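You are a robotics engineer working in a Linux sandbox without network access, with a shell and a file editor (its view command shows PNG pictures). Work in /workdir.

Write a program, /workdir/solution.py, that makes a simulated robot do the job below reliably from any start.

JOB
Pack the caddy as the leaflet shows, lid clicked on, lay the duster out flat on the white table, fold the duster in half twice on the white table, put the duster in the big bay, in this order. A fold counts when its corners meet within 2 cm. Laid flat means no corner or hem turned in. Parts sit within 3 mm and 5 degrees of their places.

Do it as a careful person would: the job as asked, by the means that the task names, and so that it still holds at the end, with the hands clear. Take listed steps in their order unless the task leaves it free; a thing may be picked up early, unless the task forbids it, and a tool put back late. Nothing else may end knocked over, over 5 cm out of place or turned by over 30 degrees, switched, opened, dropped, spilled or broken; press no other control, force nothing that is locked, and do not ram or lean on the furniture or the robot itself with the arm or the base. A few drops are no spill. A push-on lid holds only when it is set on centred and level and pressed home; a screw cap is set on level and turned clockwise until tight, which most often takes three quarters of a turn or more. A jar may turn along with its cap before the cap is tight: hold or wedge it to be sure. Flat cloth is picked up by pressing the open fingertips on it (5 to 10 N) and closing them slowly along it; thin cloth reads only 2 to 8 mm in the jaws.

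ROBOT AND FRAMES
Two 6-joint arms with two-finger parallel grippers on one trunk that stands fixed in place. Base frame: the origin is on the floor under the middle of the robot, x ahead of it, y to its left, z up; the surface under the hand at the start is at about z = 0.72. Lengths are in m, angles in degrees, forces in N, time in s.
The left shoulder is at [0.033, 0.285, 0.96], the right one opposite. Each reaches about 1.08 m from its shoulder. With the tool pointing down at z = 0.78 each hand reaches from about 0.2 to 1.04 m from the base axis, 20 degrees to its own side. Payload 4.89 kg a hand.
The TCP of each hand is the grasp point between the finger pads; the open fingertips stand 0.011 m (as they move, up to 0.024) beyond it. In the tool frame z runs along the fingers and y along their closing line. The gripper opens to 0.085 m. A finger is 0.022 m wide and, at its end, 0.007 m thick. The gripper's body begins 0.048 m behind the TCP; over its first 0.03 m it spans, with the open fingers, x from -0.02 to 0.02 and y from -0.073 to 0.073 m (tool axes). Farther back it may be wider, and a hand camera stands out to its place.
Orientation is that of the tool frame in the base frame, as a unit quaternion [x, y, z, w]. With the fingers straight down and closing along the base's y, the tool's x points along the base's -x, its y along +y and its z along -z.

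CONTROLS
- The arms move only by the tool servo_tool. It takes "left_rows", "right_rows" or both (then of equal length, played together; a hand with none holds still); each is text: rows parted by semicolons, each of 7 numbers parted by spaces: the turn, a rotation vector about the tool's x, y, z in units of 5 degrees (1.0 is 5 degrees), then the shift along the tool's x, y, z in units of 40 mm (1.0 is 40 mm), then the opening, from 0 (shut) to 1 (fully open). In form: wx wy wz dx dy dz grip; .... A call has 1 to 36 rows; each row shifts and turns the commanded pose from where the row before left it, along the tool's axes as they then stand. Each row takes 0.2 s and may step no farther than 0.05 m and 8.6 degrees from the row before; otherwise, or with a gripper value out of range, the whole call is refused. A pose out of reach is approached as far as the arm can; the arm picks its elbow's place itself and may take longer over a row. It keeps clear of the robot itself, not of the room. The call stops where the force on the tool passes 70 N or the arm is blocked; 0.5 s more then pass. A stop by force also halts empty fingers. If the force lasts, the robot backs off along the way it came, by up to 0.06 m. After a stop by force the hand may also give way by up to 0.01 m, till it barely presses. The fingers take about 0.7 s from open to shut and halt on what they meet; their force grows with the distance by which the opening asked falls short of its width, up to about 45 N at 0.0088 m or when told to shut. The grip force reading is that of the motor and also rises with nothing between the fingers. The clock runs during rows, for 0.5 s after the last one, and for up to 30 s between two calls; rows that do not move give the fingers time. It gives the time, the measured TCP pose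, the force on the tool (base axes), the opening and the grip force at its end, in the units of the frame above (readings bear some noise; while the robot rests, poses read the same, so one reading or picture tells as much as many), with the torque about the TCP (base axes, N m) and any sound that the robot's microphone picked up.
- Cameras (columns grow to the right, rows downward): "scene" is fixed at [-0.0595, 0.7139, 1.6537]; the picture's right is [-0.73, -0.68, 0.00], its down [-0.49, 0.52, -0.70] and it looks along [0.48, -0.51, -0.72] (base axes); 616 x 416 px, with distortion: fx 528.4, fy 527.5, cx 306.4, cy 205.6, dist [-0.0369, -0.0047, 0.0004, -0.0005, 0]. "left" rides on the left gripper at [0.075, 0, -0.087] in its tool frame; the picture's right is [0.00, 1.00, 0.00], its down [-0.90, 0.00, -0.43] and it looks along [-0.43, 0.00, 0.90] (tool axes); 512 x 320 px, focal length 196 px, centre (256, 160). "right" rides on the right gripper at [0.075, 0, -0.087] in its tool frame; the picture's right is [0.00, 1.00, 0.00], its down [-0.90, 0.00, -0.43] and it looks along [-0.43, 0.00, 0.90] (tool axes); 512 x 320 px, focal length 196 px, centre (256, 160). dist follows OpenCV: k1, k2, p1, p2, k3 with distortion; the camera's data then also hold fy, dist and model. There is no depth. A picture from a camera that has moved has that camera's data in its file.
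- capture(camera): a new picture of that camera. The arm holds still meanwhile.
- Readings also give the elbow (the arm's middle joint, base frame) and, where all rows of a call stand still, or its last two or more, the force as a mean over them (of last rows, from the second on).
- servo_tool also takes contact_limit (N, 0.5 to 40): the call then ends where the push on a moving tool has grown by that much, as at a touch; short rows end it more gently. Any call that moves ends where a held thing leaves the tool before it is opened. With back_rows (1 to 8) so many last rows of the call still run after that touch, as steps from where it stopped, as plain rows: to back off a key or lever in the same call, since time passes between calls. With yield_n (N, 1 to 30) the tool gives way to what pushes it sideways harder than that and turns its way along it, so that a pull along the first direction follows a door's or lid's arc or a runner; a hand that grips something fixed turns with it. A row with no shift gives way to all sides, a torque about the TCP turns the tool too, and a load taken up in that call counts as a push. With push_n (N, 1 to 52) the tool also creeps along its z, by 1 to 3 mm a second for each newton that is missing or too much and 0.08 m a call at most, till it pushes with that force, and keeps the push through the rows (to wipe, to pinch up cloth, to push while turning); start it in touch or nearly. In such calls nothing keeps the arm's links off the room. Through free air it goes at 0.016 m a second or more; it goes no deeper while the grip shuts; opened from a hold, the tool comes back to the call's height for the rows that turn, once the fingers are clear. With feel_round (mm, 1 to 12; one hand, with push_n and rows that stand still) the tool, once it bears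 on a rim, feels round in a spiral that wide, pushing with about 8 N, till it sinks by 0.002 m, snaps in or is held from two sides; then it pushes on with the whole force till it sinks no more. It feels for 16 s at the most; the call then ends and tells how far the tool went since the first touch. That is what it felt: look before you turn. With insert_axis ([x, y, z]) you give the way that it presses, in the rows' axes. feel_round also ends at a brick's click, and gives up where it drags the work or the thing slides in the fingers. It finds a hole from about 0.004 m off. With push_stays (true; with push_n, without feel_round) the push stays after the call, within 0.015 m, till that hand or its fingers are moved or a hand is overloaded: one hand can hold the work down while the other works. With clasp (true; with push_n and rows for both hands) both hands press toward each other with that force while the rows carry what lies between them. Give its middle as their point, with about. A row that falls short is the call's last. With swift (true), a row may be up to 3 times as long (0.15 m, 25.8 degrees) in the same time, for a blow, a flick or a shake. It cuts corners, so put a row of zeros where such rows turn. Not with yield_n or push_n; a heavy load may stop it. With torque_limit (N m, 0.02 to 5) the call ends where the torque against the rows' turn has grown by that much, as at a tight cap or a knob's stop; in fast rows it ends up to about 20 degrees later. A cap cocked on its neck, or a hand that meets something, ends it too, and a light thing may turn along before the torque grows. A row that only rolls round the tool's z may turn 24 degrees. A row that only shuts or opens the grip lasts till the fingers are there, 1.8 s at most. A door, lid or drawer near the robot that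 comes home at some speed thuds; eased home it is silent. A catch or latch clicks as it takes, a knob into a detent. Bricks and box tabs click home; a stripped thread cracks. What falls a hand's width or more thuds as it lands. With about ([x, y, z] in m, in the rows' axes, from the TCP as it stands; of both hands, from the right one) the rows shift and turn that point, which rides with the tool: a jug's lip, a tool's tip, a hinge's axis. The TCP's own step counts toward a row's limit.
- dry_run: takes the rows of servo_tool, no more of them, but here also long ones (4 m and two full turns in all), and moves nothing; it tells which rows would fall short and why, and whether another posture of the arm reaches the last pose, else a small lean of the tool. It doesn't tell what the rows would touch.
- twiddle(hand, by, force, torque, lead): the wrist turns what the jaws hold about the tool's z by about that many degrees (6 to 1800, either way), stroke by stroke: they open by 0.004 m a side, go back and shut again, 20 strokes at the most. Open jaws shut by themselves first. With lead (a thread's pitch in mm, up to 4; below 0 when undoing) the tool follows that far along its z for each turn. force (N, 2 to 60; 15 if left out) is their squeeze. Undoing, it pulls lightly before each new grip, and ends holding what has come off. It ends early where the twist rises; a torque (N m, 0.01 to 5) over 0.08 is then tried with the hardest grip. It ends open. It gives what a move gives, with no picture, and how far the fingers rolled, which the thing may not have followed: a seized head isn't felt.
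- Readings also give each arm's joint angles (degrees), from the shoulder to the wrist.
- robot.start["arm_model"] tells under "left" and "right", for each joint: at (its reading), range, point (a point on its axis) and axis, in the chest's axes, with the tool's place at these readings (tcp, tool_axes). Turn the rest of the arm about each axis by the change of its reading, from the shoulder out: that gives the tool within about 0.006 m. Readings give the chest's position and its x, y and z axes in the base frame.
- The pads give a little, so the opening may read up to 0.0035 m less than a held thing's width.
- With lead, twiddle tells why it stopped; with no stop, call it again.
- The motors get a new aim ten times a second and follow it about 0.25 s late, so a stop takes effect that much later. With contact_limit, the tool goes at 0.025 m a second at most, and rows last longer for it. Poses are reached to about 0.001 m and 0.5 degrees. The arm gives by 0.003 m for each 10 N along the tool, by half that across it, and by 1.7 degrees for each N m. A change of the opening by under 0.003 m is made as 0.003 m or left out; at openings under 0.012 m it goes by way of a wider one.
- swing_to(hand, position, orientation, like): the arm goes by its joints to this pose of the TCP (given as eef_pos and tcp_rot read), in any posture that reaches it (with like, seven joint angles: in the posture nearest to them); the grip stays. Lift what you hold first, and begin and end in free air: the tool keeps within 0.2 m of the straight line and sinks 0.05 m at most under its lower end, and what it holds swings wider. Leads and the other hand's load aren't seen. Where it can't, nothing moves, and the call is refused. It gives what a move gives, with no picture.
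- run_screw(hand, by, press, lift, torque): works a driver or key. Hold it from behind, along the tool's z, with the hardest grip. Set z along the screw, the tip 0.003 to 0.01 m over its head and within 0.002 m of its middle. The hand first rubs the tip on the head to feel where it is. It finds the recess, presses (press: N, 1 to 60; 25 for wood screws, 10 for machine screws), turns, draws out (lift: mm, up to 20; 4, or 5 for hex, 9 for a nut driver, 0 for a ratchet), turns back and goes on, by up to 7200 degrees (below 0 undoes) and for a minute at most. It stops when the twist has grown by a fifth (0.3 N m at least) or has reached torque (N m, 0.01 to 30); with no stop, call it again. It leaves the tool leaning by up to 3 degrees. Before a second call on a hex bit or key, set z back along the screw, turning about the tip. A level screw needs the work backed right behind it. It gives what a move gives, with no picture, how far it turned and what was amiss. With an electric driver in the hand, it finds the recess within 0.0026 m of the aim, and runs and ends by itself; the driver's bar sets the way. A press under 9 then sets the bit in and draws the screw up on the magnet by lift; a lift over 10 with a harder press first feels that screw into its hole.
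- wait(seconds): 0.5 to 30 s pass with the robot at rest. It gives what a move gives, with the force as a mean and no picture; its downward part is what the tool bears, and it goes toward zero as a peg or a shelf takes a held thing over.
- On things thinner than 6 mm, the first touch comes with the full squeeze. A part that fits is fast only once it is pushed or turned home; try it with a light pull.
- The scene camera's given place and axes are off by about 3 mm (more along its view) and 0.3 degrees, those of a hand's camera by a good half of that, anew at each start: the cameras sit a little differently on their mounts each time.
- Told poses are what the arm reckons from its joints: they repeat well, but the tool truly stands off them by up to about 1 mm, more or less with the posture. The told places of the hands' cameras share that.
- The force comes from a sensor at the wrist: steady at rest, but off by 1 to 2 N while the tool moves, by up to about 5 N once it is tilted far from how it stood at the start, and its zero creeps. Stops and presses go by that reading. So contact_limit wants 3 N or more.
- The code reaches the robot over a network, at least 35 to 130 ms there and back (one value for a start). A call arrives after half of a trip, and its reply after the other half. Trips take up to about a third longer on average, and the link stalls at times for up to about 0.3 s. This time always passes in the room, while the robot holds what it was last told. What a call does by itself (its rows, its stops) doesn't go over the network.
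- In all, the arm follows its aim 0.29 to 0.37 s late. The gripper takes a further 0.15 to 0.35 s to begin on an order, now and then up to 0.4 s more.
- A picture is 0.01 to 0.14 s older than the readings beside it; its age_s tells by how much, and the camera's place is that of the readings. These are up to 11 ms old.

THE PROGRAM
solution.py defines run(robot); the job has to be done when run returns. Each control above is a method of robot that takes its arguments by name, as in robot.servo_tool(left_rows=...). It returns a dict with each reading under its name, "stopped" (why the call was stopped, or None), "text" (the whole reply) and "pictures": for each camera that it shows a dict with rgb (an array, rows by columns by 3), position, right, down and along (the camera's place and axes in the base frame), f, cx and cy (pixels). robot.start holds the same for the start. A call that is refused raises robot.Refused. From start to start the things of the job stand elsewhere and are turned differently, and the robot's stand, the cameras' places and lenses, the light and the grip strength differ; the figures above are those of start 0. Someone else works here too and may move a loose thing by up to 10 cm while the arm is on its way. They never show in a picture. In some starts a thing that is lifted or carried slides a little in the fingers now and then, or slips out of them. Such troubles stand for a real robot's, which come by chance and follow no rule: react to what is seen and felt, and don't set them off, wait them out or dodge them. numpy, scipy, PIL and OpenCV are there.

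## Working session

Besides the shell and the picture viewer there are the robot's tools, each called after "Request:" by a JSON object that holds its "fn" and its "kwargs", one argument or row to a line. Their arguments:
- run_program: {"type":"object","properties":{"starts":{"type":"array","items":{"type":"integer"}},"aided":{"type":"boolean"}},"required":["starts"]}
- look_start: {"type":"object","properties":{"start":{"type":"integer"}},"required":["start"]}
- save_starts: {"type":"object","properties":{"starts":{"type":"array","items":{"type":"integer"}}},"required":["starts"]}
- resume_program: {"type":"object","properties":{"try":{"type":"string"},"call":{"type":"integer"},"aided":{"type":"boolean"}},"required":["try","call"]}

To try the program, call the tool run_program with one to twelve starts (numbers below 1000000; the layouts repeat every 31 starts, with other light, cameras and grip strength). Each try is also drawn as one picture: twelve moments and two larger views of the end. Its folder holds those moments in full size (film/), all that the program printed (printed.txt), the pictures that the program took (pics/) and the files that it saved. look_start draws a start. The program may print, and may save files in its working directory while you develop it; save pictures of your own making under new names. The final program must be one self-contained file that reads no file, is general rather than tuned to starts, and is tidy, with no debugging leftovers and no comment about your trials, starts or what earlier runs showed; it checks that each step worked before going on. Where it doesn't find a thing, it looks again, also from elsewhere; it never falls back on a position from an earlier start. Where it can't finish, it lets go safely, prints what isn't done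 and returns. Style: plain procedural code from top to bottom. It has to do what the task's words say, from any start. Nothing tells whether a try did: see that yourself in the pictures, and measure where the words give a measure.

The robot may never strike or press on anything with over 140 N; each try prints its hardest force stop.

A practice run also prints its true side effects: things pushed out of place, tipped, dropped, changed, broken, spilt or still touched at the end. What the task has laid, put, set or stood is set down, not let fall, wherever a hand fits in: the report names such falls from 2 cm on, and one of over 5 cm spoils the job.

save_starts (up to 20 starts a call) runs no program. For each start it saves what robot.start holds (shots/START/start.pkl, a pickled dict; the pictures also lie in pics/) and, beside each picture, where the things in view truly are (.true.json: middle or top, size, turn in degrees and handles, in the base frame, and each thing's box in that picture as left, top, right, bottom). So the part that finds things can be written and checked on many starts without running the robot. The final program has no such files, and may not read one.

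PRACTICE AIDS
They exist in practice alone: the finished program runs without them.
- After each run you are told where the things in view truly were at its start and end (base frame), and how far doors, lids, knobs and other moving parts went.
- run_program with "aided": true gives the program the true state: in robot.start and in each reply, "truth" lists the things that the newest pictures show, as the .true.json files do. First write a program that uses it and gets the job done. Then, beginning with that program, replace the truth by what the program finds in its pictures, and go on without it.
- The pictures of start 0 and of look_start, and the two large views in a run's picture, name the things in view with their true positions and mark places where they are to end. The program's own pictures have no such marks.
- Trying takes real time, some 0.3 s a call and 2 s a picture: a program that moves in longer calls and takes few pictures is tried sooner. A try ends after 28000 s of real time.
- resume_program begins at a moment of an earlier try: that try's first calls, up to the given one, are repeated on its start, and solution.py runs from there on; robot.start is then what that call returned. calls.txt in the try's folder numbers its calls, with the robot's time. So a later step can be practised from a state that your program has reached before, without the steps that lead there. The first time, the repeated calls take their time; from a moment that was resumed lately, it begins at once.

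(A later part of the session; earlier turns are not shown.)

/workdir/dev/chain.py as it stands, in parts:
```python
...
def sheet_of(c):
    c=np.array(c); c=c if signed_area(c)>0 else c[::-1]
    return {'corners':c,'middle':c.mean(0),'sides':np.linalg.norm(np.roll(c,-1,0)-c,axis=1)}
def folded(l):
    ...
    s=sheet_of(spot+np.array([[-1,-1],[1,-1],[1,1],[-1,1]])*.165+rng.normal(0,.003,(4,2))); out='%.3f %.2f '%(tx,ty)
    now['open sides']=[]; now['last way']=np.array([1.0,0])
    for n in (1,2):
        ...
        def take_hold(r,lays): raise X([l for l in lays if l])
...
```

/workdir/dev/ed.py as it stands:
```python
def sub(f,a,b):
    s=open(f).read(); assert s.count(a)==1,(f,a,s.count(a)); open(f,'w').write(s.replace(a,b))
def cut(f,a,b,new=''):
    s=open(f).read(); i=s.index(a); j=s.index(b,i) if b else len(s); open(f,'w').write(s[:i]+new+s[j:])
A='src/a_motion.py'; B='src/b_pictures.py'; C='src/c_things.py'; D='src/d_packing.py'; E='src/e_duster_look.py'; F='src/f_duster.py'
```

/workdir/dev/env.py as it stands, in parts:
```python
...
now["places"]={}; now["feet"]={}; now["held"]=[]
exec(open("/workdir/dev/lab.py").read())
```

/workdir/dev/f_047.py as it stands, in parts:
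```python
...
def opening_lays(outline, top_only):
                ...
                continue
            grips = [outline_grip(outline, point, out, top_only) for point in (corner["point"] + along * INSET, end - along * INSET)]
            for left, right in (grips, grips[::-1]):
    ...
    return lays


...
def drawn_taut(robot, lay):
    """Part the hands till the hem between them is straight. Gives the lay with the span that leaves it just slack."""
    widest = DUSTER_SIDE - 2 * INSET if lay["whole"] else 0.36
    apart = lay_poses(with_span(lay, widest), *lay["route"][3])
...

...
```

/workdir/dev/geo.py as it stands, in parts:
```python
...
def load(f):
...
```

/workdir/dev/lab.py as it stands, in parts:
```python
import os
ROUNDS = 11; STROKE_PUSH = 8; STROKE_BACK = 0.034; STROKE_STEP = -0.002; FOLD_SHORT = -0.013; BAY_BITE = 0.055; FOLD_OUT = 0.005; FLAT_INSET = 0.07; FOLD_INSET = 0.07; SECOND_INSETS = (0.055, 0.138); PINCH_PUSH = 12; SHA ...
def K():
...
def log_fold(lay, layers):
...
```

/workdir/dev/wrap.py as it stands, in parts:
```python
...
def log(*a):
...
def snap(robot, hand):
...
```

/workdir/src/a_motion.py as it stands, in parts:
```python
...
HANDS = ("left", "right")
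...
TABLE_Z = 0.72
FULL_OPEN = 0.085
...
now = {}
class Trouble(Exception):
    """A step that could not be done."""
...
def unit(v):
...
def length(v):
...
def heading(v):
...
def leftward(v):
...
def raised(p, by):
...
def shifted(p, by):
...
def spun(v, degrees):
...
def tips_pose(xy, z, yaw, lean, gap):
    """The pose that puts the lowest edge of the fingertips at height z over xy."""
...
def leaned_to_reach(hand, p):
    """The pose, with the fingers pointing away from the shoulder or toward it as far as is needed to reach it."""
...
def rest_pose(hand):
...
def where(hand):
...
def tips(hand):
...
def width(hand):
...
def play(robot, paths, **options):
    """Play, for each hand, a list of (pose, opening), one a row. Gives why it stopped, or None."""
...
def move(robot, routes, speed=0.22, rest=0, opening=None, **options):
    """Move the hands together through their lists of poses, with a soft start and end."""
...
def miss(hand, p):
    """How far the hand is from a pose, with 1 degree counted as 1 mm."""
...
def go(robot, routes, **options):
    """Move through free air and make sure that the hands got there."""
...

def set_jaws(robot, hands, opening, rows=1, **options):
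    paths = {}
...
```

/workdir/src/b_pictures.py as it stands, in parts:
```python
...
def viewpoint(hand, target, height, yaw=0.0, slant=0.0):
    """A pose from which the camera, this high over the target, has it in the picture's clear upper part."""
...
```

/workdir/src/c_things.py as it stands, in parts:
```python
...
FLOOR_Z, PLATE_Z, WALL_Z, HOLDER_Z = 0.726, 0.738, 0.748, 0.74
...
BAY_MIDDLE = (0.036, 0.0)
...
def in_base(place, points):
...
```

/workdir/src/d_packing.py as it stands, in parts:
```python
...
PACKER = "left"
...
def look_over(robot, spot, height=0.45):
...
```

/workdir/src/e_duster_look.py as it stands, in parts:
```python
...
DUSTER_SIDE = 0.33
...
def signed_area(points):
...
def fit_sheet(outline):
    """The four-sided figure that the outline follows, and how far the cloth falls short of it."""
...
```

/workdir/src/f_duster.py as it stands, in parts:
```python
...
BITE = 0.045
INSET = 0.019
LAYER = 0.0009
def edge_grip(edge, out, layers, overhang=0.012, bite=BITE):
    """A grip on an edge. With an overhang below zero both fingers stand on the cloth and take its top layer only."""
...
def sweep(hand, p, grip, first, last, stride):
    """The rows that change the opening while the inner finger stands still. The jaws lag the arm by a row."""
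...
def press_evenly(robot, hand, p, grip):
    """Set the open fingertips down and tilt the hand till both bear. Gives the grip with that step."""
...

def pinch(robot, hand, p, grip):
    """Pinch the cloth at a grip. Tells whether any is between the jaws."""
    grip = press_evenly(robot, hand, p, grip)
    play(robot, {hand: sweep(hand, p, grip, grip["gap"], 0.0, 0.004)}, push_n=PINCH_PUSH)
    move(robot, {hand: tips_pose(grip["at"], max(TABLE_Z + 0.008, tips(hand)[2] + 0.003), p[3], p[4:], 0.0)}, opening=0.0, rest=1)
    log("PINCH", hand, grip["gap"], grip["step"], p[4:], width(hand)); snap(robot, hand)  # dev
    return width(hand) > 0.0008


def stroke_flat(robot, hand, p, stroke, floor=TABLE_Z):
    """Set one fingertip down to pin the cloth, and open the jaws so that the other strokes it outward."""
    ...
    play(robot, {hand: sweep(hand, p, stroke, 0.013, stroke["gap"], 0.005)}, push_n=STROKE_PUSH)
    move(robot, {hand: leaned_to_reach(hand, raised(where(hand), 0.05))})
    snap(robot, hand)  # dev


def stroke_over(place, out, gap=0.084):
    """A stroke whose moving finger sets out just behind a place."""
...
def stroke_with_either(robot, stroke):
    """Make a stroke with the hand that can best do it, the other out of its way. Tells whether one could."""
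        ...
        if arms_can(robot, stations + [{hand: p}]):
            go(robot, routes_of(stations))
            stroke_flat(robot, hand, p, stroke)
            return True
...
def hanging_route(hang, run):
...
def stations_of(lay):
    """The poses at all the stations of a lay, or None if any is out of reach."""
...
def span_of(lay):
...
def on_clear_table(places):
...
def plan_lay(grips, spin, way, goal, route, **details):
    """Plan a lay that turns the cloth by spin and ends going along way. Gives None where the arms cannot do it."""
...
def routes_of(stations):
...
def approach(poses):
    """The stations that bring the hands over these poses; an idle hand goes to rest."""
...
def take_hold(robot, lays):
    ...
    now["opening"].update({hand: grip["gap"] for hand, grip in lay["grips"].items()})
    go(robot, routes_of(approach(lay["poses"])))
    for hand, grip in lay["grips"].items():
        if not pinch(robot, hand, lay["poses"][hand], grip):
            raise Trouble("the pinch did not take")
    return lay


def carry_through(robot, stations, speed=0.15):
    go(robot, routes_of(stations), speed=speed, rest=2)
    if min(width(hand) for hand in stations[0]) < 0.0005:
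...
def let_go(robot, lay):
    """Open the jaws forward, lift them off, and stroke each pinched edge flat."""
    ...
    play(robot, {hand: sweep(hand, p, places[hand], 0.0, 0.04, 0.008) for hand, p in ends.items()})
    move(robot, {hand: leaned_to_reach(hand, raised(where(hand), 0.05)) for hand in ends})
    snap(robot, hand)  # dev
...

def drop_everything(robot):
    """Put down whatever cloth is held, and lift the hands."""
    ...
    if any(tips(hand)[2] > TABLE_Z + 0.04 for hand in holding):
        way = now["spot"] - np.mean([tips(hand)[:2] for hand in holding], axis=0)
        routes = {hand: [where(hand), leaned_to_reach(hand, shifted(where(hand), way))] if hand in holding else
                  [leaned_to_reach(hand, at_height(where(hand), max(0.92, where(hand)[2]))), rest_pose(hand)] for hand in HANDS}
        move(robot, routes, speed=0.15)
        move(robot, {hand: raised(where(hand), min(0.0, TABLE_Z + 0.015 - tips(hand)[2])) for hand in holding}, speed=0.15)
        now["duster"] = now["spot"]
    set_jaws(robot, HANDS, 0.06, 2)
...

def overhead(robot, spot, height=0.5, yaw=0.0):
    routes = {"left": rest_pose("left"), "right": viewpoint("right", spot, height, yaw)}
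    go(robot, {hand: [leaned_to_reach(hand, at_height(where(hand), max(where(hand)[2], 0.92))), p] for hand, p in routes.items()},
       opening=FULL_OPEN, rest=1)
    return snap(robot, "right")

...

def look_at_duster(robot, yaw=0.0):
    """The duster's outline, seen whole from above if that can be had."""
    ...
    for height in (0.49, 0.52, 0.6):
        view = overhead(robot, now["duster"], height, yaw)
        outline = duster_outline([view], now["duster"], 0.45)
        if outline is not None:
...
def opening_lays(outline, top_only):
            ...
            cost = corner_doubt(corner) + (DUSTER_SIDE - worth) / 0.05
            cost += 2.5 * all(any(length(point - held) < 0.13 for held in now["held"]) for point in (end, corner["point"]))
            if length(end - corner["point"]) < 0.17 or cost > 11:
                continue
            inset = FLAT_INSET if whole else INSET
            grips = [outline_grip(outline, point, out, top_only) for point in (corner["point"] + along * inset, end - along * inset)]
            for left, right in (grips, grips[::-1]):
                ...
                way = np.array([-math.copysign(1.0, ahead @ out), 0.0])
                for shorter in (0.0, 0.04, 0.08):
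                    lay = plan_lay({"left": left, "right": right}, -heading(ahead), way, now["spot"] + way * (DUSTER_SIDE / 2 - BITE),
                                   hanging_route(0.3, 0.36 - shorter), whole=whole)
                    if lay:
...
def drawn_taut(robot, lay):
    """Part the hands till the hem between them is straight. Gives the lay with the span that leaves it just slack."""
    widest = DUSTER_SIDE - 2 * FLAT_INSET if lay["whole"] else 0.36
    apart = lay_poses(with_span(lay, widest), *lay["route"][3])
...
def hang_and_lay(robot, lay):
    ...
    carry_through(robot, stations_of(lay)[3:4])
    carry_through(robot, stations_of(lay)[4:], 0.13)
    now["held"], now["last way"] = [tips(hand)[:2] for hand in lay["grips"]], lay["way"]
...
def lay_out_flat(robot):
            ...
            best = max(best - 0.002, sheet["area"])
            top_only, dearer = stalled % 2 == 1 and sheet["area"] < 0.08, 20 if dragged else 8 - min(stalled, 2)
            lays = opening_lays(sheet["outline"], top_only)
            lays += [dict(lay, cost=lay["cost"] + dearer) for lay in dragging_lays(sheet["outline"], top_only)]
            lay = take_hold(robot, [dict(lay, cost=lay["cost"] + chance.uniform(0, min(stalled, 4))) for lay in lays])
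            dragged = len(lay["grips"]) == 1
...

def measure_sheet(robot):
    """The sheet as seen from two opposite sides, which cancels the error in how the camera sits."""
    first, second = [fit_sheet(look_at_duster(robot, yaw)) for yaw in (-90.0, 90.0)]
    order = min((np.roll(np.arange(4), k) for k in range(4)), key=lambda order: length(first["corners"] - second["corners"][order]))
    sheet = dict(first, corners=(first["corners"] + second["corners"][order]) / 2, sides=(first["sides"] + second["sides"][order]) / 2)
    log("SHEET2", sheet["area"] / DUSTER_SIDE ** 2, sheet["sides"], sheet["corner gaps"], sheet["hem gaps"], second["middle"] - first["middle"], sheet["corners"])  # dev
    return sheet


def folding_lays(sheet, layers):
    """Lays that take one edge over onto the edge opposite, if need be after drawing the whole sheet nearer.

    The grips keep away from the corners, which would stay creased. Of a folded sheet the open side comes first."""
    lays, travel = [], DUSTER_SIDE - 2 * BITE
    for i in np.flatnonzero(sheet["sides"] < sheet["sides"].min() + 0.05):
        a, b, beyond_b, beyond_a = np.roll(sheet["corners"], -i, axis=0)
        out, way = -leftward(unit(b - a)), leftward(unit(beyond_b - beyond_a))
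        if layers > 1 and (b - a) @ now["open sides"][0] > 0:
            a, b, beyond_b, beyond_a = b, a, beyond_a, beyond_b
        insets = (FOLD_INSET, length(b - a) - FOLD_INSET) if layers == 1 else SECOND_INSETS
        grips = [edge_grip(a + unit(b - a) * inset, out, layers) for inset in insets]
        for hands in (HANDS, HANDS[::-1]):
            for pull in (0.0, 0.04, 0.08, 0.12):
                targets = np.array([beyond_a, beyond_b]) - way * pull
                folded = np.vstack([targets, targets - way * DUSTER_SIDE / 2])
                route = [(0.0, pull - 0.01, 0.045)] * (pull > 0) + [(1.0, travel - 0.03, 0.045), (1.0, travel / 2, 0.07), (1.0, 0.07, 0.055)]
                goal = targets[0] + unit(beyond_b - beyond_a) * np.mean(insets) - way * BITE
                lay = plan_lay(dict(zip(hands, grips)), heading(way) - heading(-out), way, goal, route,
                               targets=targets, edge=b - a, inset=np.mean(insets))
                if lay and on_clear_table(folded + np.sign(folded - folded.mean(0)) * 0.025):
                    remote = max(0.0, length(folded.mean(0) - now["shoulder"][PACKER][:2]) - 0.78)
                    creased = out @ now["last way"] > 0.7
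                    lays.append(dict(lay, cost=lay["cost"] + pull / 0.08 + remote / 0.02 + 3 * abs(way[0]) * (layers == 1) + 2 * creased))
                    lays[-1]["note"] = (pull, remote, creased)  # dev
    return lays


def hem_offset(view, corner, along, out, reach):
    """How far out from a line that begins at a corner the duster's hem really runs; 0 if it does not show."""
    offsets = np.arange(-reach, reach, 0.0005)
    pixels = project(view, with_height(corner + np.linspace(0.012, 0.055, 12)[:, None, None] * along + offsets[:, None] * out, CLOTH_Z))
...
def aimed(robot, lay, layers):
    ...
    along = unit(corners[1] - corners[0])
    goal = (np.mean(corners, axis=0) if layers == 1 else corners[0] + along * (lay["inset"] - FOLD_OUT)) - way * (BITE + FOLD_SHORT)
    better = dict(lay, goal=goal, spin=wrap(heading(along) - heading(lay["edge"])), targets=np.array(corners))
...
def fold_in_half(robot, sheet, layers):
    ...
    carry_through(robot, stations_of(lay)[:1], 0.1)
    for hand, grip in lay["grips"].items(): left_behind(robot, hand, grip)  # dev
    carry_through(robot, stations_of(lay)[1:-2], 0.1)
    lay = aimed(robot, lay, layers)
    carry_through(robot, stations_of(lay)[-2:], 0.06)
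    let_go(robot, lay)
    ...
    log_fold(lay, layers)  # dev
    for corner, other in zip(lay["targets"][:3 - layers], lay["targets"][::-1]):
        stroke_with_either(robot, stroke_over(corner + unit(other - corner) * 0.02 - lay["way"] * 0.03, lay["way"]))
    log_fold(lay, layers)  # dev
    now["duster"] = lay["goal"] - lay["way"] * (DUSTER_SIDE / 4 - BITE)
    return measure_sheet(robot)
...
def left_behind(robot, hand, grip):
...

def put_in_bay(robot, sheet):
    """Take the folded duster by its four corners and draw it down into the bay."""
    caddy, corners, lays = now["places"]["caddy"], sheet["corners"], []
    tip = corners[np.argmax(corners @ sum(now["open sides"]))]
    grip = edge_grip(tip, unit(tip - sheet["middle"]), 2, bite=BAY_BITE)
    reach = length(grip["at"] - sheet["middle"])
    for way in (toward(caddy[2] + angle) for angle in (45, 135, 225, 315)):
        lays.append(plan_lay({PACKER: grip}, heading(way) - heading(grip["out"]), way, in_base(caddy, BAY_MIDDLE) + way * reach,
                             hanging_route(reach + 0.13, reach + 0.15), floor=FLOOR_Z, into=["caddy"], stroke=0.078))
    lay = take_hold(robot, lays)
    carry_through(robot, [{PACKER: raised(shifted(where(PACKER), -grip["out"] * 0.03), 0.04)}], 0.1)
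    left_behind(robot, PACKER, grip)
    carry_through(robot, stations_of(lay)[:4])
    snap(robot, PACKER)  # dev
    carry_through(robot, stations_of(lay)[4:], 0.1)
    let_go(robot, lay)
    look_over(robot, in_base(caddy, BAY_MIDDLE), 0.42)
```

View /workdir/view/a.png

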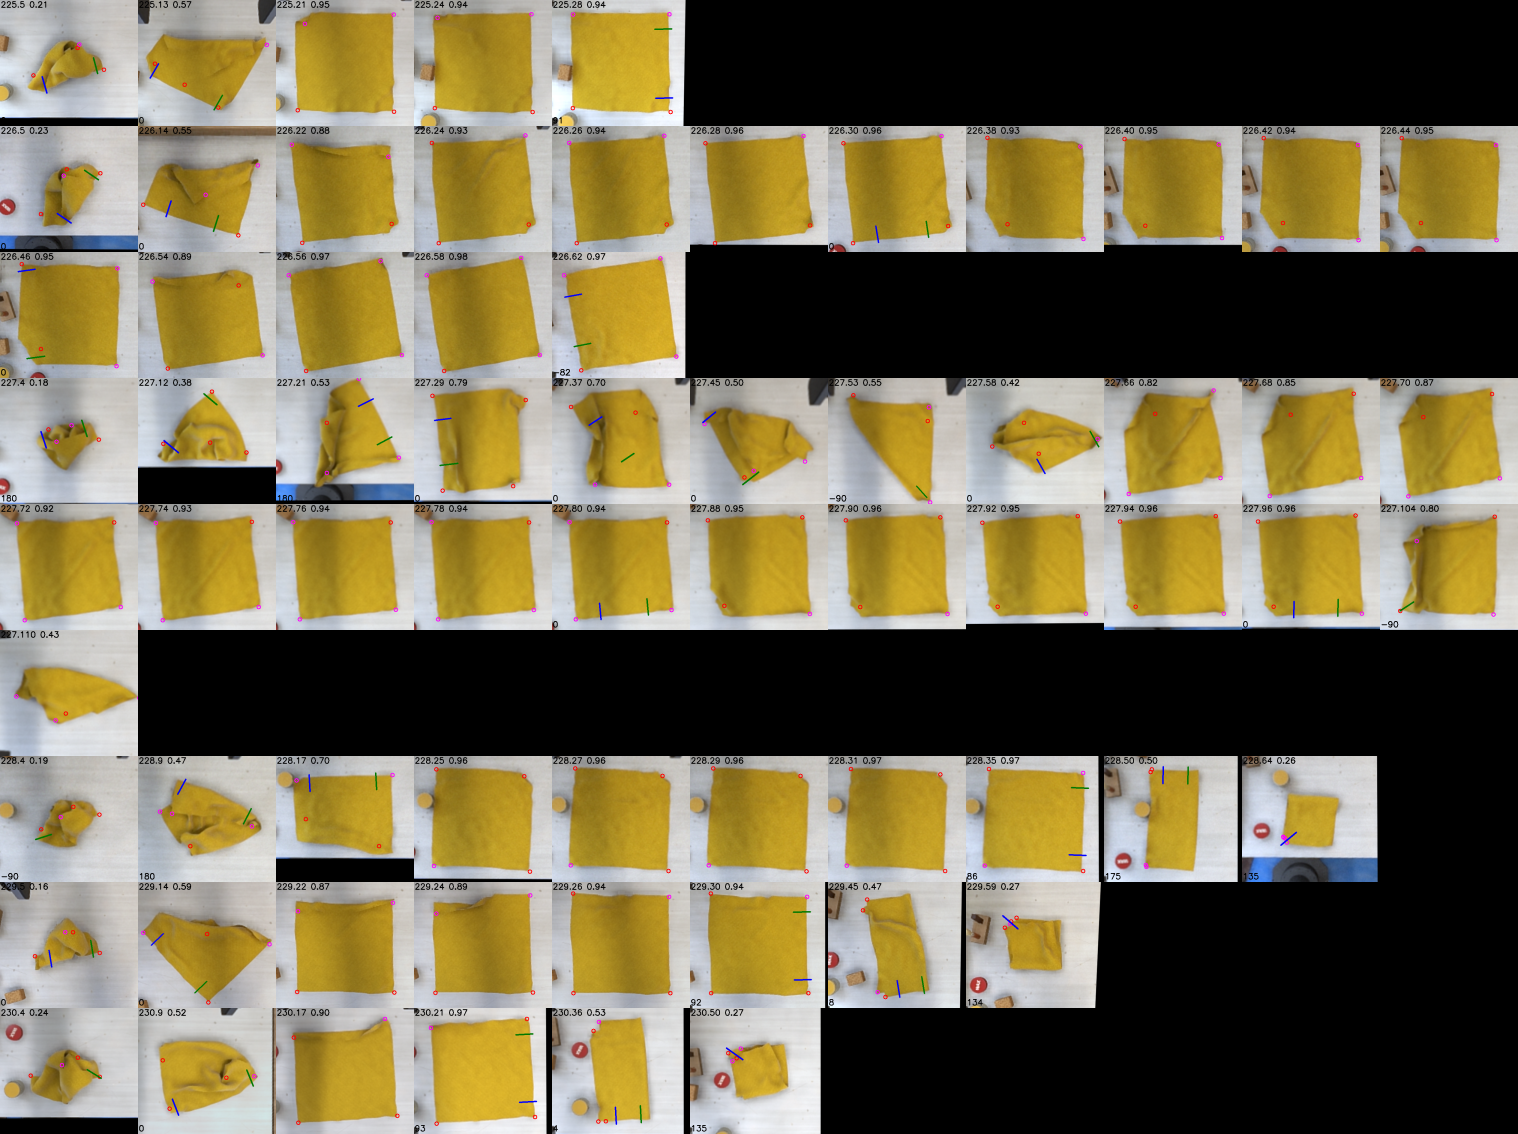

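```bash
cd /workdir; python3 - <<'E'
import json,glob
import numpy as np
R=[]
for f in glob.glob('/workdir/shots/*/**/*.true.json',recursive=True):
    d=json.load(open(f)); d=d if isinstance(d,list) else d['things']; T={t['name']:t for t in d}
    if 'caddy leaflet' in T and 'white table' in T:
        l=T['caddy leaflet']; R.append([*(np.array(l['centre'][:2])-np.array(T['white table']['top'][:2])-[-.109,.27]),*l['size'],l['yaw']])
R=np.array(R); print(len(R),R.min(0).round(3),R.max(0).round(3))
E
cat > /tmp/e.py <<'E'
import sys; sys.path.insert(0,'dev')
from ed import *
cut(A,'def go(','def set_jaws(','''def go(robot, routes, within=0.008, **options):
    """Move through free air and make sure that the hands got there."""
    stopped = move(robot, routes, **options)
    if stopped and "left the tool" in stopped and min(now["opening"][hand] for hand in routes) > 0.004:
        stopped = move(robot, routes, **options)
    ends = {hand: np.atleast_2d(route)[-1] for hand, route in routes.items()}
    if not stopped and any(miss(hand, end) > within - 0.002 for hand, end in ends.items()):
        stopped = move(robot, ends, **{**options, "rest": 1})
    if stopped or any(miss(hand, end) > within for hand, end in ends.items()):
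        raise Trouble("the arm did not get where it was sent" + (" (%s)" % stopped if stopped else ""))


''')
sub(F,'INSET = 0.019','INSET = 0.022')
cut(F,'def pinch(','def stroke_flat(','''def pinch(robot, hand, p, grip):
    """Shut the jaws of a hand that presses on the cloth. Tells whether any is between them."""
    play(robot, {hand: sweep(hand, p, grip, grip["gap"], 0.0, 0.004)}, push_n=PINCH_PUSH)
    move(robot, {hand: tips_pose(grip["at"], max(TABLE_Z + 0.008, tips(hand)[2] + 0.003), p[3], p[4:], 0.0)}, opening=0.0, rest=1)
    log("PINCH", hand, grip["gap"], grip["step"], p[4:], width(hand)); snap(robot, hand)  # dev
    return width(hand) > 0.0008


''')
sub(F,'''    move(robot, {hand: leaned_to_reach(hand, raised(where(hand), 0.05))})
    snap(robot, hand)  # dev
''','''    go(robot, {hand: leaned_to_reach(hand, raised(where(hand), 0.05))}, 0.03)
    snap(robot, hand)  # dev
''')
sub(F,'''    for hand, grip in lay["grips"].items():
        if not pinch(robot, hand, lay["poses"][hand], grip):
            raise Trouble("the pinch did not take")
''','''    pressed = {hand: press_evenly(robot, hand, lay["poses"][hand], grip) for hand, grip in lay["grips"].items() if PREPRESS and "targets" in lay}
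    for hand, grip in lay["grips"].items():
        if not pinch(robot, hand, lay["poses"][hand], pressed.get(hand) or press_evenly(robot, hand, lay["poses"][hand], grip)):
            raise Trouble("the pinch did not take")
''')
sub(F,'''    go(robot, routes_of(approach(lay["poses"])))
    pressed''','''    go(robot, routes_of(approach(lay["poses"])), 0.02)
    pressed''')
sub(F,'''            go(robot, routes_of(stations))
''','''            go(robot, routes_of(stations), 0.02)
''')
sub(F,'''def carry_through(robot, stations, speed=0.15):
    go(robot, routes_of(stations), speed=speed, rest=2)''','''def carry_through(robot, stations, speed=0.15, within=0.04):
    go(robot, routes_of(stations), within, speed=speed, rest=2)''')
sub(F,'carry_through(robot, stations_of(lay)[4:], 0.13)','carry_through(robot, stations_of(lay)[4:], 0.13, 0.008)')
sub(F,'carry_through(robot, stations_of(lay)[-2:], 0.06)','carry_through(robot, stations_of(lay)[-2:], 0.06, 0.008)')
cut(F,'''    move(robot, {hand: leaned_to_reach(hand, raised(where(hand), 0.05)) for hand in ends})''','def drop_everything(','''    go(robot, {hand: leaned_to_reach(hand, raised(where(hand), 0.05)) for hand in ends}, 0.03)
    for hand in ends: snap(robot, hand)  # dev
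    for hand, place in places.items():
        if 0 < span_of(lay) < 0.25:
            go(robot, {other: leaned_to_reach(other, shifted(raised(p, 0.06), unit((p - ends[hand])[:2]) * 0.1)) for other, p in ends.items()}, 0.03)
        stroke_flat(robot, hand, ends[hand], stroke_over(place["at"], place["out"], lay["stroke"]), lay["floor"])


''')
sub(F,'''        way = now["spot"] - np.mean([tips(hand)[:2] for hand in holding], axis=0)
''','''        way = now["spot"] + [0.12, 0.0] - np.mean([tips(hand)[:2] for hand in holding], axis=0)
''')
sub(F,'''        move(robot, {hand: raised(where(hand), min(0.0, TABLE_Z + 0.015 - tips(hand)[2])) for hand in holding}, speed=0.15)
''','''        move(robot, {hand: where(hand) + [-0.22, 0, min(0.0, TABLE_Z + 0.018 - tips(hand)[2]), 0, 0, 0] for hand in holding}, speed=0.15)
''')
sub(F,'''            inset = FLAT_INSET if whole else INSET
''','')
sub(F,'''(corner["point"] + along * inset, end - along * inset)]''','''(corner["point"] + along * INSET, end - along * INSET)]''')
sub(F,'''            cost += 2.5 * all(any(length(point - held) < 0.13 for held in now["held"]) for point in (end, corner["point"]))
''','''            again = [any(length(point - held) < 0.085 for held in now["held"]) for point in (end, corner["point"])]
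            cost += 1.5 * (2 - sum(again)) if SAME_EDGE and signed_area(outline) > 0.08 else 2.5 * all(again)
''')
sub(F,'''                for shorter in (0.0, 0.04, 0.08):''','''                for shorter in (0.0, 0.04, 0.08, 0.12, 0.16):''')
sub(F,'hanging_route(0.3, 0.36 - shorter)','hanging_route(0.3, 0.44 - shorter)')
sub(F,'DUSTER_SIDE - 2 * FLAT_INSET if','DUSTER_SIDE - 2 * INSET if')
sub(F,'''            top_only, dearer = stalled % 2 == 1 and sheet["area"] < 0.08, 20 if dragged else 8 - min(stalled, 2)
''','''            heaped = sheet["area"] < 0.075
            top_only, dearer = stalled % 2 == 1 and heaped, 8 - min(stalled, 2) if heaped and not dragged else 20
''')
sub(F,'chance.uniform(0, min(stalled, 4))','chance.uniform(0, min(stalled, 4 if heaped else 1.5))')
sub(F,'''def overhead(robot, spot, height=0.5, yaw=0.0):
    routes = {"left": rest_pose("left"), "right": viewpoint("right", spot, height, yaw)}''','''def overhead(robot, spot, height=0.5, yaw=0.0, slant=0.0):
    routes = {"left": rest_pose("left"), "right": viewpoint("right", spot, height, yaw, slant)}''')
sub(F,'''       opening=FULL_OPEN, rest=1)
    return snap(robot, "right")''','''       0.03, opening=FULL_OPEN, rest=2)
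    return snap(robot, "right")''')
sub(F,'def look_at_duster(robot, yaw=0.0):','def look_at_duster(robot, yaw=0.0, slant=0.0):')
sub(F,'''        view = overhead(robot, now["duster"], height, yaw)
''','''        view = now["view"] = overhead(robot, now["duster"], height, yaw, slant)
''')
cut(F,'def measure_sheet(','def hem_offset(','''def measure_sheet(robot):
    """The sheet as seen from two opposite sides. That cancels the error in how the camera sits, and tells how high its tips stand."""
    (first, first_eye), (second, second_eye) = [(fit_sheet(look_at_duster(robot, yaw, 17.0)), now["view"]["position"]) for yaw in (-90.0, 90.0)]
    order = min((np.roll(np.arange(4), k) for k in range(4)), key=lambda order: length(first["corners"] - second["corners"][order]))
    base = (second_eye - first_eye)[:2] / (first_eye[2] - TABLE_Z)
    heights = (first["tips"] - second["tips"][order]) @ base / (base @ base)
    sheet = dict(first, corners=(first["corners"] + second["corners"][order]) / 2, sides=(first["sides"] + second["sides"][order]) / 2,
                 heights=heights - heights.min(), middle=(first["middle"] + second["middle"]) / 2)
    log_measure(sheet, heights)  # dev
    return sheet


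def folding_lays(sheet, layers):
    """Lays that take one edge over onto the edge opposite, if need be after drawing the whole sheet nearer.

    The open sheet is taken by two corners that lie low. The folded one is taken by one hand, away from its corners, which are creased."""
    lays, travel = [], DUSTER_SIDE - 2 * BITE
    for i in np.flatnonzero(sheet["sides"] < sheet["sides"].min() + 0.05):
        a, b, beyond_b, beyond_a = np.roll(sheet["corners"], -i, axis=0)
        out, way = -leftward(unit(b - a)), leftward(unit(beyond_b - beyond_a))
        if layers > 1 and (b - a) @ now["open sides"][0] > 0:
            a, b, beyond_b, beyond_a = b, a, beyond_a, beyond_b
        insets = (INSET, length(b - a) - INSET) if layers == 1 else (SECOND_INSET,)
        grips = [edge_grip(a + unit(b - a) * inset, out, layers) for inset in insets]
        curled = max(0.0, np.roll(sheet["heights"], -i)[:2].max() - 0.004) / 0.002 + 2 * (out @ now["last way"] > -0.7)
        for hands in (HANDS, HANDS[::-1]):
            for pull in (0.0, 0.04, 0.08, 0.12) if layers == 1 else (0.0,):
                targets = np.array([beyond_a, beyond_b]) - way * pull
                folded = np.vstack([targets, targets - way * DUSTER_SIDE / 2])
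                route = [(0.0, pull - 0.01, 0.045)] * (pull > 0) + [(1.0, travel - 0.03, 0.045), (1.0, travel / 2, 0.07), (1.0, 0.07, 0.055)]
                goal = targets[0] + unit(beyond_b - beyond_a) * np.mean(insets) - way * BITE
                lay = plan_lay(dict(zip(hands, grips)), heading(way) - heading(-out), way, goal, route,
                               targets=targets, edge=b - a, inset=np.mean(insets))
                if lay and (pull == 0 or on_clear_table(folded + np.sign(folded - folded.mean(0)) * 0.025)):
                    remote = max(0.0, length(folded.mean(0) - now["shoulder"][PACKER][:2]) - 0.75)
                    lays.append(dict(lay, cost=lay["cost"] + pull / 0.08 + (curled if layers == 1 else remote / 0.02)))
                    lays[-1]["note"] = (pull, remote, curled)  # dev
    return lays


''')
sub(F,'- way * (BITE + FOLD_SHORT)','- way * (BITE + FOLD_SHORT[layers - 1])')
sub(F,'''    for corner, other in zip(lay["targets"][:3 - layers], lay["targets"][::-1]):
        stroke_with_either(robot, stroke_over(corner + unit(other - corner) * 0.02 - lay["way"] * 0.03, lay["way"]))
    log_fold(lay, layers)  # dev
''','''    if layers == 1:
        stroke_with_either(robot, stroke_over(lay["targets"].mean(0) - lay["way"] * 0.06, lay["way"]))
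        log_fold(lay, layers)  # dev
    for corner, other in zip(lay["targets"][:3 - layers], lay["targets"][::-1]):
        out = unit(lay["way"] + unit(corner - other) * 0.6)
        stroke_with_either(robot, stroke_over(corner - out * 0.045, out))
    log_fold(lay, layers)  # dev
''')
sub(F,'''    for hand, grip in lay["grips"].items(): left_behind(robot, hand, grip)  # dev
''','''    for hand, grip in list(lay["grips"].items())[:layers - 1]: left_behind(robot, hand, grip)  # dev
''')
cut(F,'def put_in_bay(',None,'''def put_in_bay(robot, sheet):
    """Take the folded duster by its four corners and draw it down into the bay."""
    caddy, corners, lays = now["places"]["caddy"], sheet["corners"], []
    i = np.argmax(corners @ sum(now["open sides"]))
    tip, side = corners[i], min((corners[i - 1], corners[i - 3]), key=lambda corner: abs((corner - corners[i]) @ now["open sides"][1]))
    square = np.sign(leftward(side - tip) @ (tip - sheet["middle"])) * leftward(unit(side - tip))
    if BAY_INSET:
        grip = edge_grip(tip + unit(side - tip) * BAY_INSET, square, 2, bite=0.05)
    else:
        grip = edge_grip(tip, unit(tip - sheet["middle"]), 2, bite=BAY_BITE)
    hang = np.linalg.norm(corners - grip["at"], axis=1).max()
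    for angle in (0, 90, 180, 270):
        spin = caddy[2] + angle - heading(square)
        offset = spun(grip["at"] - sheet["middle"], spin)
        route = [(0.0, 0.0, hang + 0.03), (0.5, hang / 2, hang + 0.07), (1.0, hang + 0.015, hang + 0.06),
                 (1.0, hang + 0.01, hang + 0.01), (1.0, hang / 2 + 0.01, hang * 0.55)]
        lays.append(plan_lay({PACKER: grip}, spin, unit(offset), in_base(caddy, BAY_MIDDLE) + offset, route, floor=FLOOR_Z, into=["caddy"], stroke=0.078))
    lay = take_hold(robot, lays)
    carry_through(robot, [{PACKER: raised(shifted(where(PACKER), -grip["out"] * 0.03), 0.04)}], 0.1)
    left_behind(robot, PACKER, grip)
    carry_through(robot, stations_of(lay)[:3])
    snap(robot, PACKER)  # dev
    carry_through(robot, stations_of(lay)[3:], 0.1, 0.008)
    let_go(robot, lay)
    look_over(robot, in_base(caddy, BAY_MIDDLE), 0.42)
''')
sub('dev/lab.py','FLAT_INSET = 0.07; FOLD_INSET = 0.07; SECOND_INSETS = (0.055, 0.138);','SECOND_INSET = 0.06; SAME_EDGE = 1; PREPRESS = 1; BAY_INSET = 0;')
sub('dev/lab.py','FOLD_SHORT = -0.013; BAY_BITE = 0.055; FOLD_OUT = 0.005','FOLD_SHORT = (-0.013, -0.005); BAY_BITE = 0.062; FOLD_OUT = 0.0')
open('dev/lab.py','a').write('''def log_measure(sheet, heights):
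    k = K(); k = k[[np.argmin(np.linalg.norm(k[:, :2] - c, axis=1)) for c in sheet['corners']]]
    log("SHEET2", sheet["area"] / DUSTER_SIDE ** 2, sheet["sides"], sheet["corner gaps"], 'h', np.round(heights * 1000), 'true', np.round(k[:, 2] * 1000 - 720), np.round((k[:, :2] - sheet['corners']) * 1000))
''')
sub('dev/chain.py',"return {'corners':c,","return {'heights':np.zeros(4),'corners':c,")
E
python3 /tmp/e.py; cd dev; python3 chain.py; sed -i "s/now\['last way'\]=np.array(\[1.0,0\])/now['last way']=np.array([-1.0,0])/" chain.py; python3 chain.py
```

```text
72 [ 2.69e-01 -7.00e-03  4.20e-01  1.93e-01  2.65e-01 -9.50e+01] [  0.322   0.099   0.42    0.193   0.265 -86.   ]
0.517 -0.06  | (22) way    1 pull 0.00 cost  1.8 leans [0, 20, 0, 0] | (4) way   91 pull 0.00 cost  0.0 leans [0, 0] | (4) way  135 pull 0.00 cost  0.2 leans [0, 0] 0.3s
0.617 -0.06  | (19) way    1 pull 0.00 cost  1.0 leans [0, 0, 0, 0] | (4) way   91 pull 0.00 cost  1.0 leans [0, 0] | (4) way  135 pull 0.00 cost  0.2 leans [0, 0] 0.3s
0.667 -0.01  | (18) way    0 pull 0.00 cost  1.0 leans [0, 0, 0, 0] | (2) way   90 pull 0.00 cost  3.5 leans [0, 0] | (4) way  135 pull 0.00 cost  0.2 leans [0, 0] 0.3s
0.717 -0.06  | (18) way   -0 pull 0.00 cost  1.0 leans [0, 0, 0, 0] | (2) way   90 pull 0.00 cost  4.1 leans [0, 0] | (4) way   45 pull 0.00 cost  0.3 leans [0, 0] 0.3s
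0.767 -0.01  | (18) way    0 pull 0.00 cost  1.0 leans [0, 0, 0, 0] | (2) way   90 pull 0.00 cost  5.8 leans [0, 0] | (4) way   45 pull 0.00 cost  0.3 leans [0, 0] 0.3s
0.767 0.14  | (24) way    1 pull 0.00 cost  1.0 leans [0, 0, 0, 0] | (4) way   91 pull 0.00 cost  2.4 leans [0, 0] | (4) way   45 pull 0.00 cost  0.2 leans [0, 0] 0.3s
0.817 -0.06  | (12) way    0 pull 0.08 cost  2.0 leans [0, 0, 0, 0] | (2) way   90 pull 0.00 cost  7.5 leans [0, 0] | (4) way   45 pull 0.00 cost  0.2 leans [0, 0] 0.2s
0.817 -0.01  | (16) way   -0 pull 0.04 cost  1.7 leans [0, 0, 5, 0] | (2) way   90 pull 0.00 cost  7.5 leans [0, 0] | (4) way   45 pull 0.00 cost  0.5 leans [5, 0] 0.3s
0.817 0.14  | (19) way    1 pull 0.00 cost  1.0 leans [0, 0, 0, 0] | (4) way   91 pull 0.00 cost  5.3 leans [0, 0] | (4) way   45 pull 0.00 cost  0.2 leans [0, 0] 0.3s
0.867 0.04  | (16) way    1 pull 0.04 cost  1.5 leans [0, 0, 0, 0] | (2) way   91 pull 0.00 cost  6.4 leans [0, 0] | (4) way   45 pull 0.00 cost  0.2 leans [0, 0] 0.3s
0.867 0.04  | (16) way    0 pull 0.04 cost  1.9 leans [0, 0, 10, 0] | (2) way   90 pull 0.00 cost  7.9 leans [0, 0] | (4) way  135 pull 0.00 cost  0.4 leans [5, 0] 0.3s
0.517 -0.06  | (22) way  179 pull 0.04 cost  1.5 leans [0, 0, 0, 0] | (4) way   89 pull 0.00 cost  0.0 leans [0, 0] | (4) way   45 pull 0.00 cost  0.2 leans [0, 0] 0.3s
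0.617 -0.06  | (19) way -180 pull 0.00 cost  1.0 leans [0, 0, 0, 0] | (4) way   90 pull 0.00 cost  0.0 leans [0, 0] | (4) way   45 pull 0.00 cost  0.3 leans [0, 0] 0.3s
0.667 -0.01  | (18) way -180 pull 0.00 cost  1.0 leans [0, 0, 0, 0] | (4) way   90 pull 0.00 cost  0.0 leans [0, 0] | (4) way   45 pull 0.00 cost  0.3 leans [0, 0] 0.3s
0.717 -0.06  | (18) way -179 pull 0.00 cost  1.0 leans [0, 0, 0, 0] | (4) way   91 pull 0.00 cost  0.0 leans [0, 0] | (4) way   45 pull 0.00 cost  0.3 leans [0, 0] 0.3s
0.767 -0.01  | (18) way  180 pull 0.00 cost  1.0 leans [0, 0, 0, 0] | (4) way   90 pull 0.00 cost  0.0 leans [0, 0] | (4) way   45 pull 0.00 cost  0.2 leans [0, 0] 0.3s
0.767 0.14  | (24) way  179 pull 0.00 cost  1.0 leans [0, 0, 0, 0] | (4) way   89 pull 0.00 cost  0.0 leans [0, 0] | (4) way   45 pull 0.00 cost  0.2 leans [0, 0] 0.3s
0.817 -0.06  | (12) way -178 pull 0.00 cost  2.4 leans [0, 35, 0, 0] | (2) way   92 pull 0.00 cost  4.3 leans [0, 0] | (4) way   45 pull 0.00 cost  0.3 leans [0, 0] 0.3s
0.817 -0.01  | (16) way  179 pull 0.00 cost  1.8 leans [0, 20, 0, 0] | (4) way   89 pull 0.00 cost  3.0 leans [0, 0] | (4) way  135 pull 0.00 cost  0.2 leans [0, 0] 0.4s
0.817 0.14  | (19) way -180 pull 0.00 cost  1.0 leans [0, 0, 0, 0] | (4) way   90 pull 0.00 cost  0.0 leans [0, 0] | (4) way   45 pull 0.00 cost  0.3 leans [0, 0] 0.5s
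0.867 0.04  | (16) way -180 pull 0.00 cost  1.8 leans [0, 20, 0, 0] | (4) way   90 pull 0.00 cost  1.0 leans [0, 0] | (4) way   45 pull 0.00 cost  0.3 leans [0, 0] 0.5s
0.867 0.04  | (16) way  180 pull 0.00 cost  2.4 leans [0, 35, 0, 0] | (4) way   90 pull 0.00 cost  2.9 leans [0, 0] | (4) way  135 pull 0.00 cost  0.2 leans [0, 0] 0.3s
```

```bash
cd /workdir; wc -l src/*.py dev/lab.py dev/x4.py; cat dev/x4.py; cat dev/lab.py; cat dev/build.py
```

```text
   261 src/a_motion.py
   109 src/b_pictures.py
   380 src/c_things.py
   518 src/d_packing.py
    93 src/e_duster_look.py
   583 src/f_duster.py
    37 dev/lab.py
    15 dev/x4.py
  1996 total
def run(robot):
    global ROUNDS, FLAT_INSET, FOLD_INSET, SECOND_INSETS
    begin(robot)
    seed = int(robot.start['pictures']['scene']['rgb'].astype(int).sum()); rng = np.random.default_rng(seed)
    ROUNDS = 11; FLAT_INSET = FOLD_INSET = float(rng.choice([0.05, 0.08])); SECOND_INSETS = [(0.055, 0.138), (0.07,)][rng.integers(2)]
    log('PARAMS', FLAT_INSET, len(SECOND_INSETS))
    no_packing(robot)
    find_work_spot(robot)
    try: lay_out_flat(robot)
    except Trouble as t: log('TROUBLE', t)
    sheet = measure_sheet(robot); meet('flat', False)
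    if sheet['area'] < 0.1: return
    sheet = fold_in_half(robot, sheet, 1); meet('fold1', False)
    sheet = fold_in_half(robot, sheet, 2); meet('fold2', False)
    put_in_bay(robot, sheet); meet('bay')
import os
ROUNDS = 11; STROKE_PUSH = 8; STROKE_BACK = 0.034; STROKE_STEP = -0.002; FOLD_SHORT = (-0.013, -0.005); BAY_BITE = 0.062; FOLD_OUT = 0.0; SECOND_INSET = 0.06; SAME_EDGE = 1; PREPRESS = 1; BAY_INSET = 0; PINCH_PUSH = 12; SHARE = 0.35
def K():
    return np.array(TRUTH['duster']['own_corners'])
def meet(tag, say=True):
    k = K()
    text = '%s %s z%s %s %s' % (tag, sorted(round(length(k[i] - k[j]) * 1000) for i in range(4) for j in range(i)), np.round(k[:, 2] * 1000 - 720).astype(int).tolist(), TRUTH['duster']['lies_open'], TRUTH['duster']['top_z'])
    log('MEET', text)
    if say: print(text)
def lab_begin(robot, caddy, holder, spot):
    begin(robot)
    now['opening'] = {h: FULL_OPEN for h in HANDS}
    for h in HANDS: now['yaw'][h] = where(h)[3]
    now['spot'] = now['duster'] = np.array(spot); now['heap'] = None; now['held'] = []; now['open sides'] = []
    now['packed'] = list(PARTS); note_caddy(np.array(caddy)); now['feet'] = {n: PARTS[n]['rest'] for n in PARTS}; now['places']['holder'] = np.array(holder)
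    grid = make_grid(np.array(caddy[:2]) + [-0.195, -0.86], np.array(caddy[:2]) + [0.41, -0.2], 0.005); now['clear'] = (grid, np.ones(grid['shape'], bool))
def pop():
    lines = open('/workdir/dev/queue.txt').read().strip().split('\n')
    open('/workdir/dev/queue.txt', 'w').write('\n'.join(lines[1:]) + '\n')
    print(lines[0]); log('PARAMS', lines[0])
    V = eval('dict(%s)' % lines[0]); globals().update({k: v for k, v in V.items() if k.isupper()})
    return V
def log_fold(lay, layers):
    k = K(); out = []
    for t, o in list(zip(lay['targets'], lay['targets'][::-1]))[:3 - layers]:
        q = k[np.argsort(np.linalg.norm(k[:, :2] - t, axis=1))[:2 * layers]]; q = q[np.argsort(q[:, 2])]
        side = unit(t - o); d = q[layers:] - q[:layers].mean(0)
        out += [[round(1000 * x) for x in (e[:2] @ lay['way'], e[:2] @ side, e[2])] for e in d]
    log('FOLDERR', layers, out)
def log_sheet(sheet):
    log("SHEET", sheet["area"] / DUSTER_SIDE ** 2, sheet["sides"], sheet["corner gaps"], sheet["hem gaps"], true_skew(sheet), np.round(K()[:, 2] * 1000 - 720))
def no_packing(robot):
    find_parts(robot, ("holder", "cork", "tin", "lid"), find_caddy(robot))
    for n in ('brush', 'stick'): now['places'].pop(n)
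def log_measure(sheet, heights):
    k = K(); k = k[[np.argmin(np.linalg.norm(k[:, :2] - c, axis=1)) for c in sheet['corners']]]
    log("SHEET2", sheet["area"] / DUSTER_SIDE ** 2, sheet["sides"], sheet["corner gaps"], 'h', np.round(heights * 1000), 'true', np.round(k[:, 2] * 1000 - 720), np.round((k[:, :2] - sheet['corners']) * 1000))
import sys,glob
parts=[a for a in sys.argv[1:] if a!='final']
src=sorted(glob.glob('/workdir/src/*.py'))
s=''.join(open(f).read() for f in src)
if 'final' in sys.argv:
    s=''.join(l for l in s.splitlines(True) if not l.rstrip().endswith('# dev'))
else:
    s+=''.join('\n\n'+open(f).read() for f in parts)+open('/workdir/dev/wrap.py').read()
open('/workdir/solution.py','w').write(s)
compile(s,'solution.py','exec')
```

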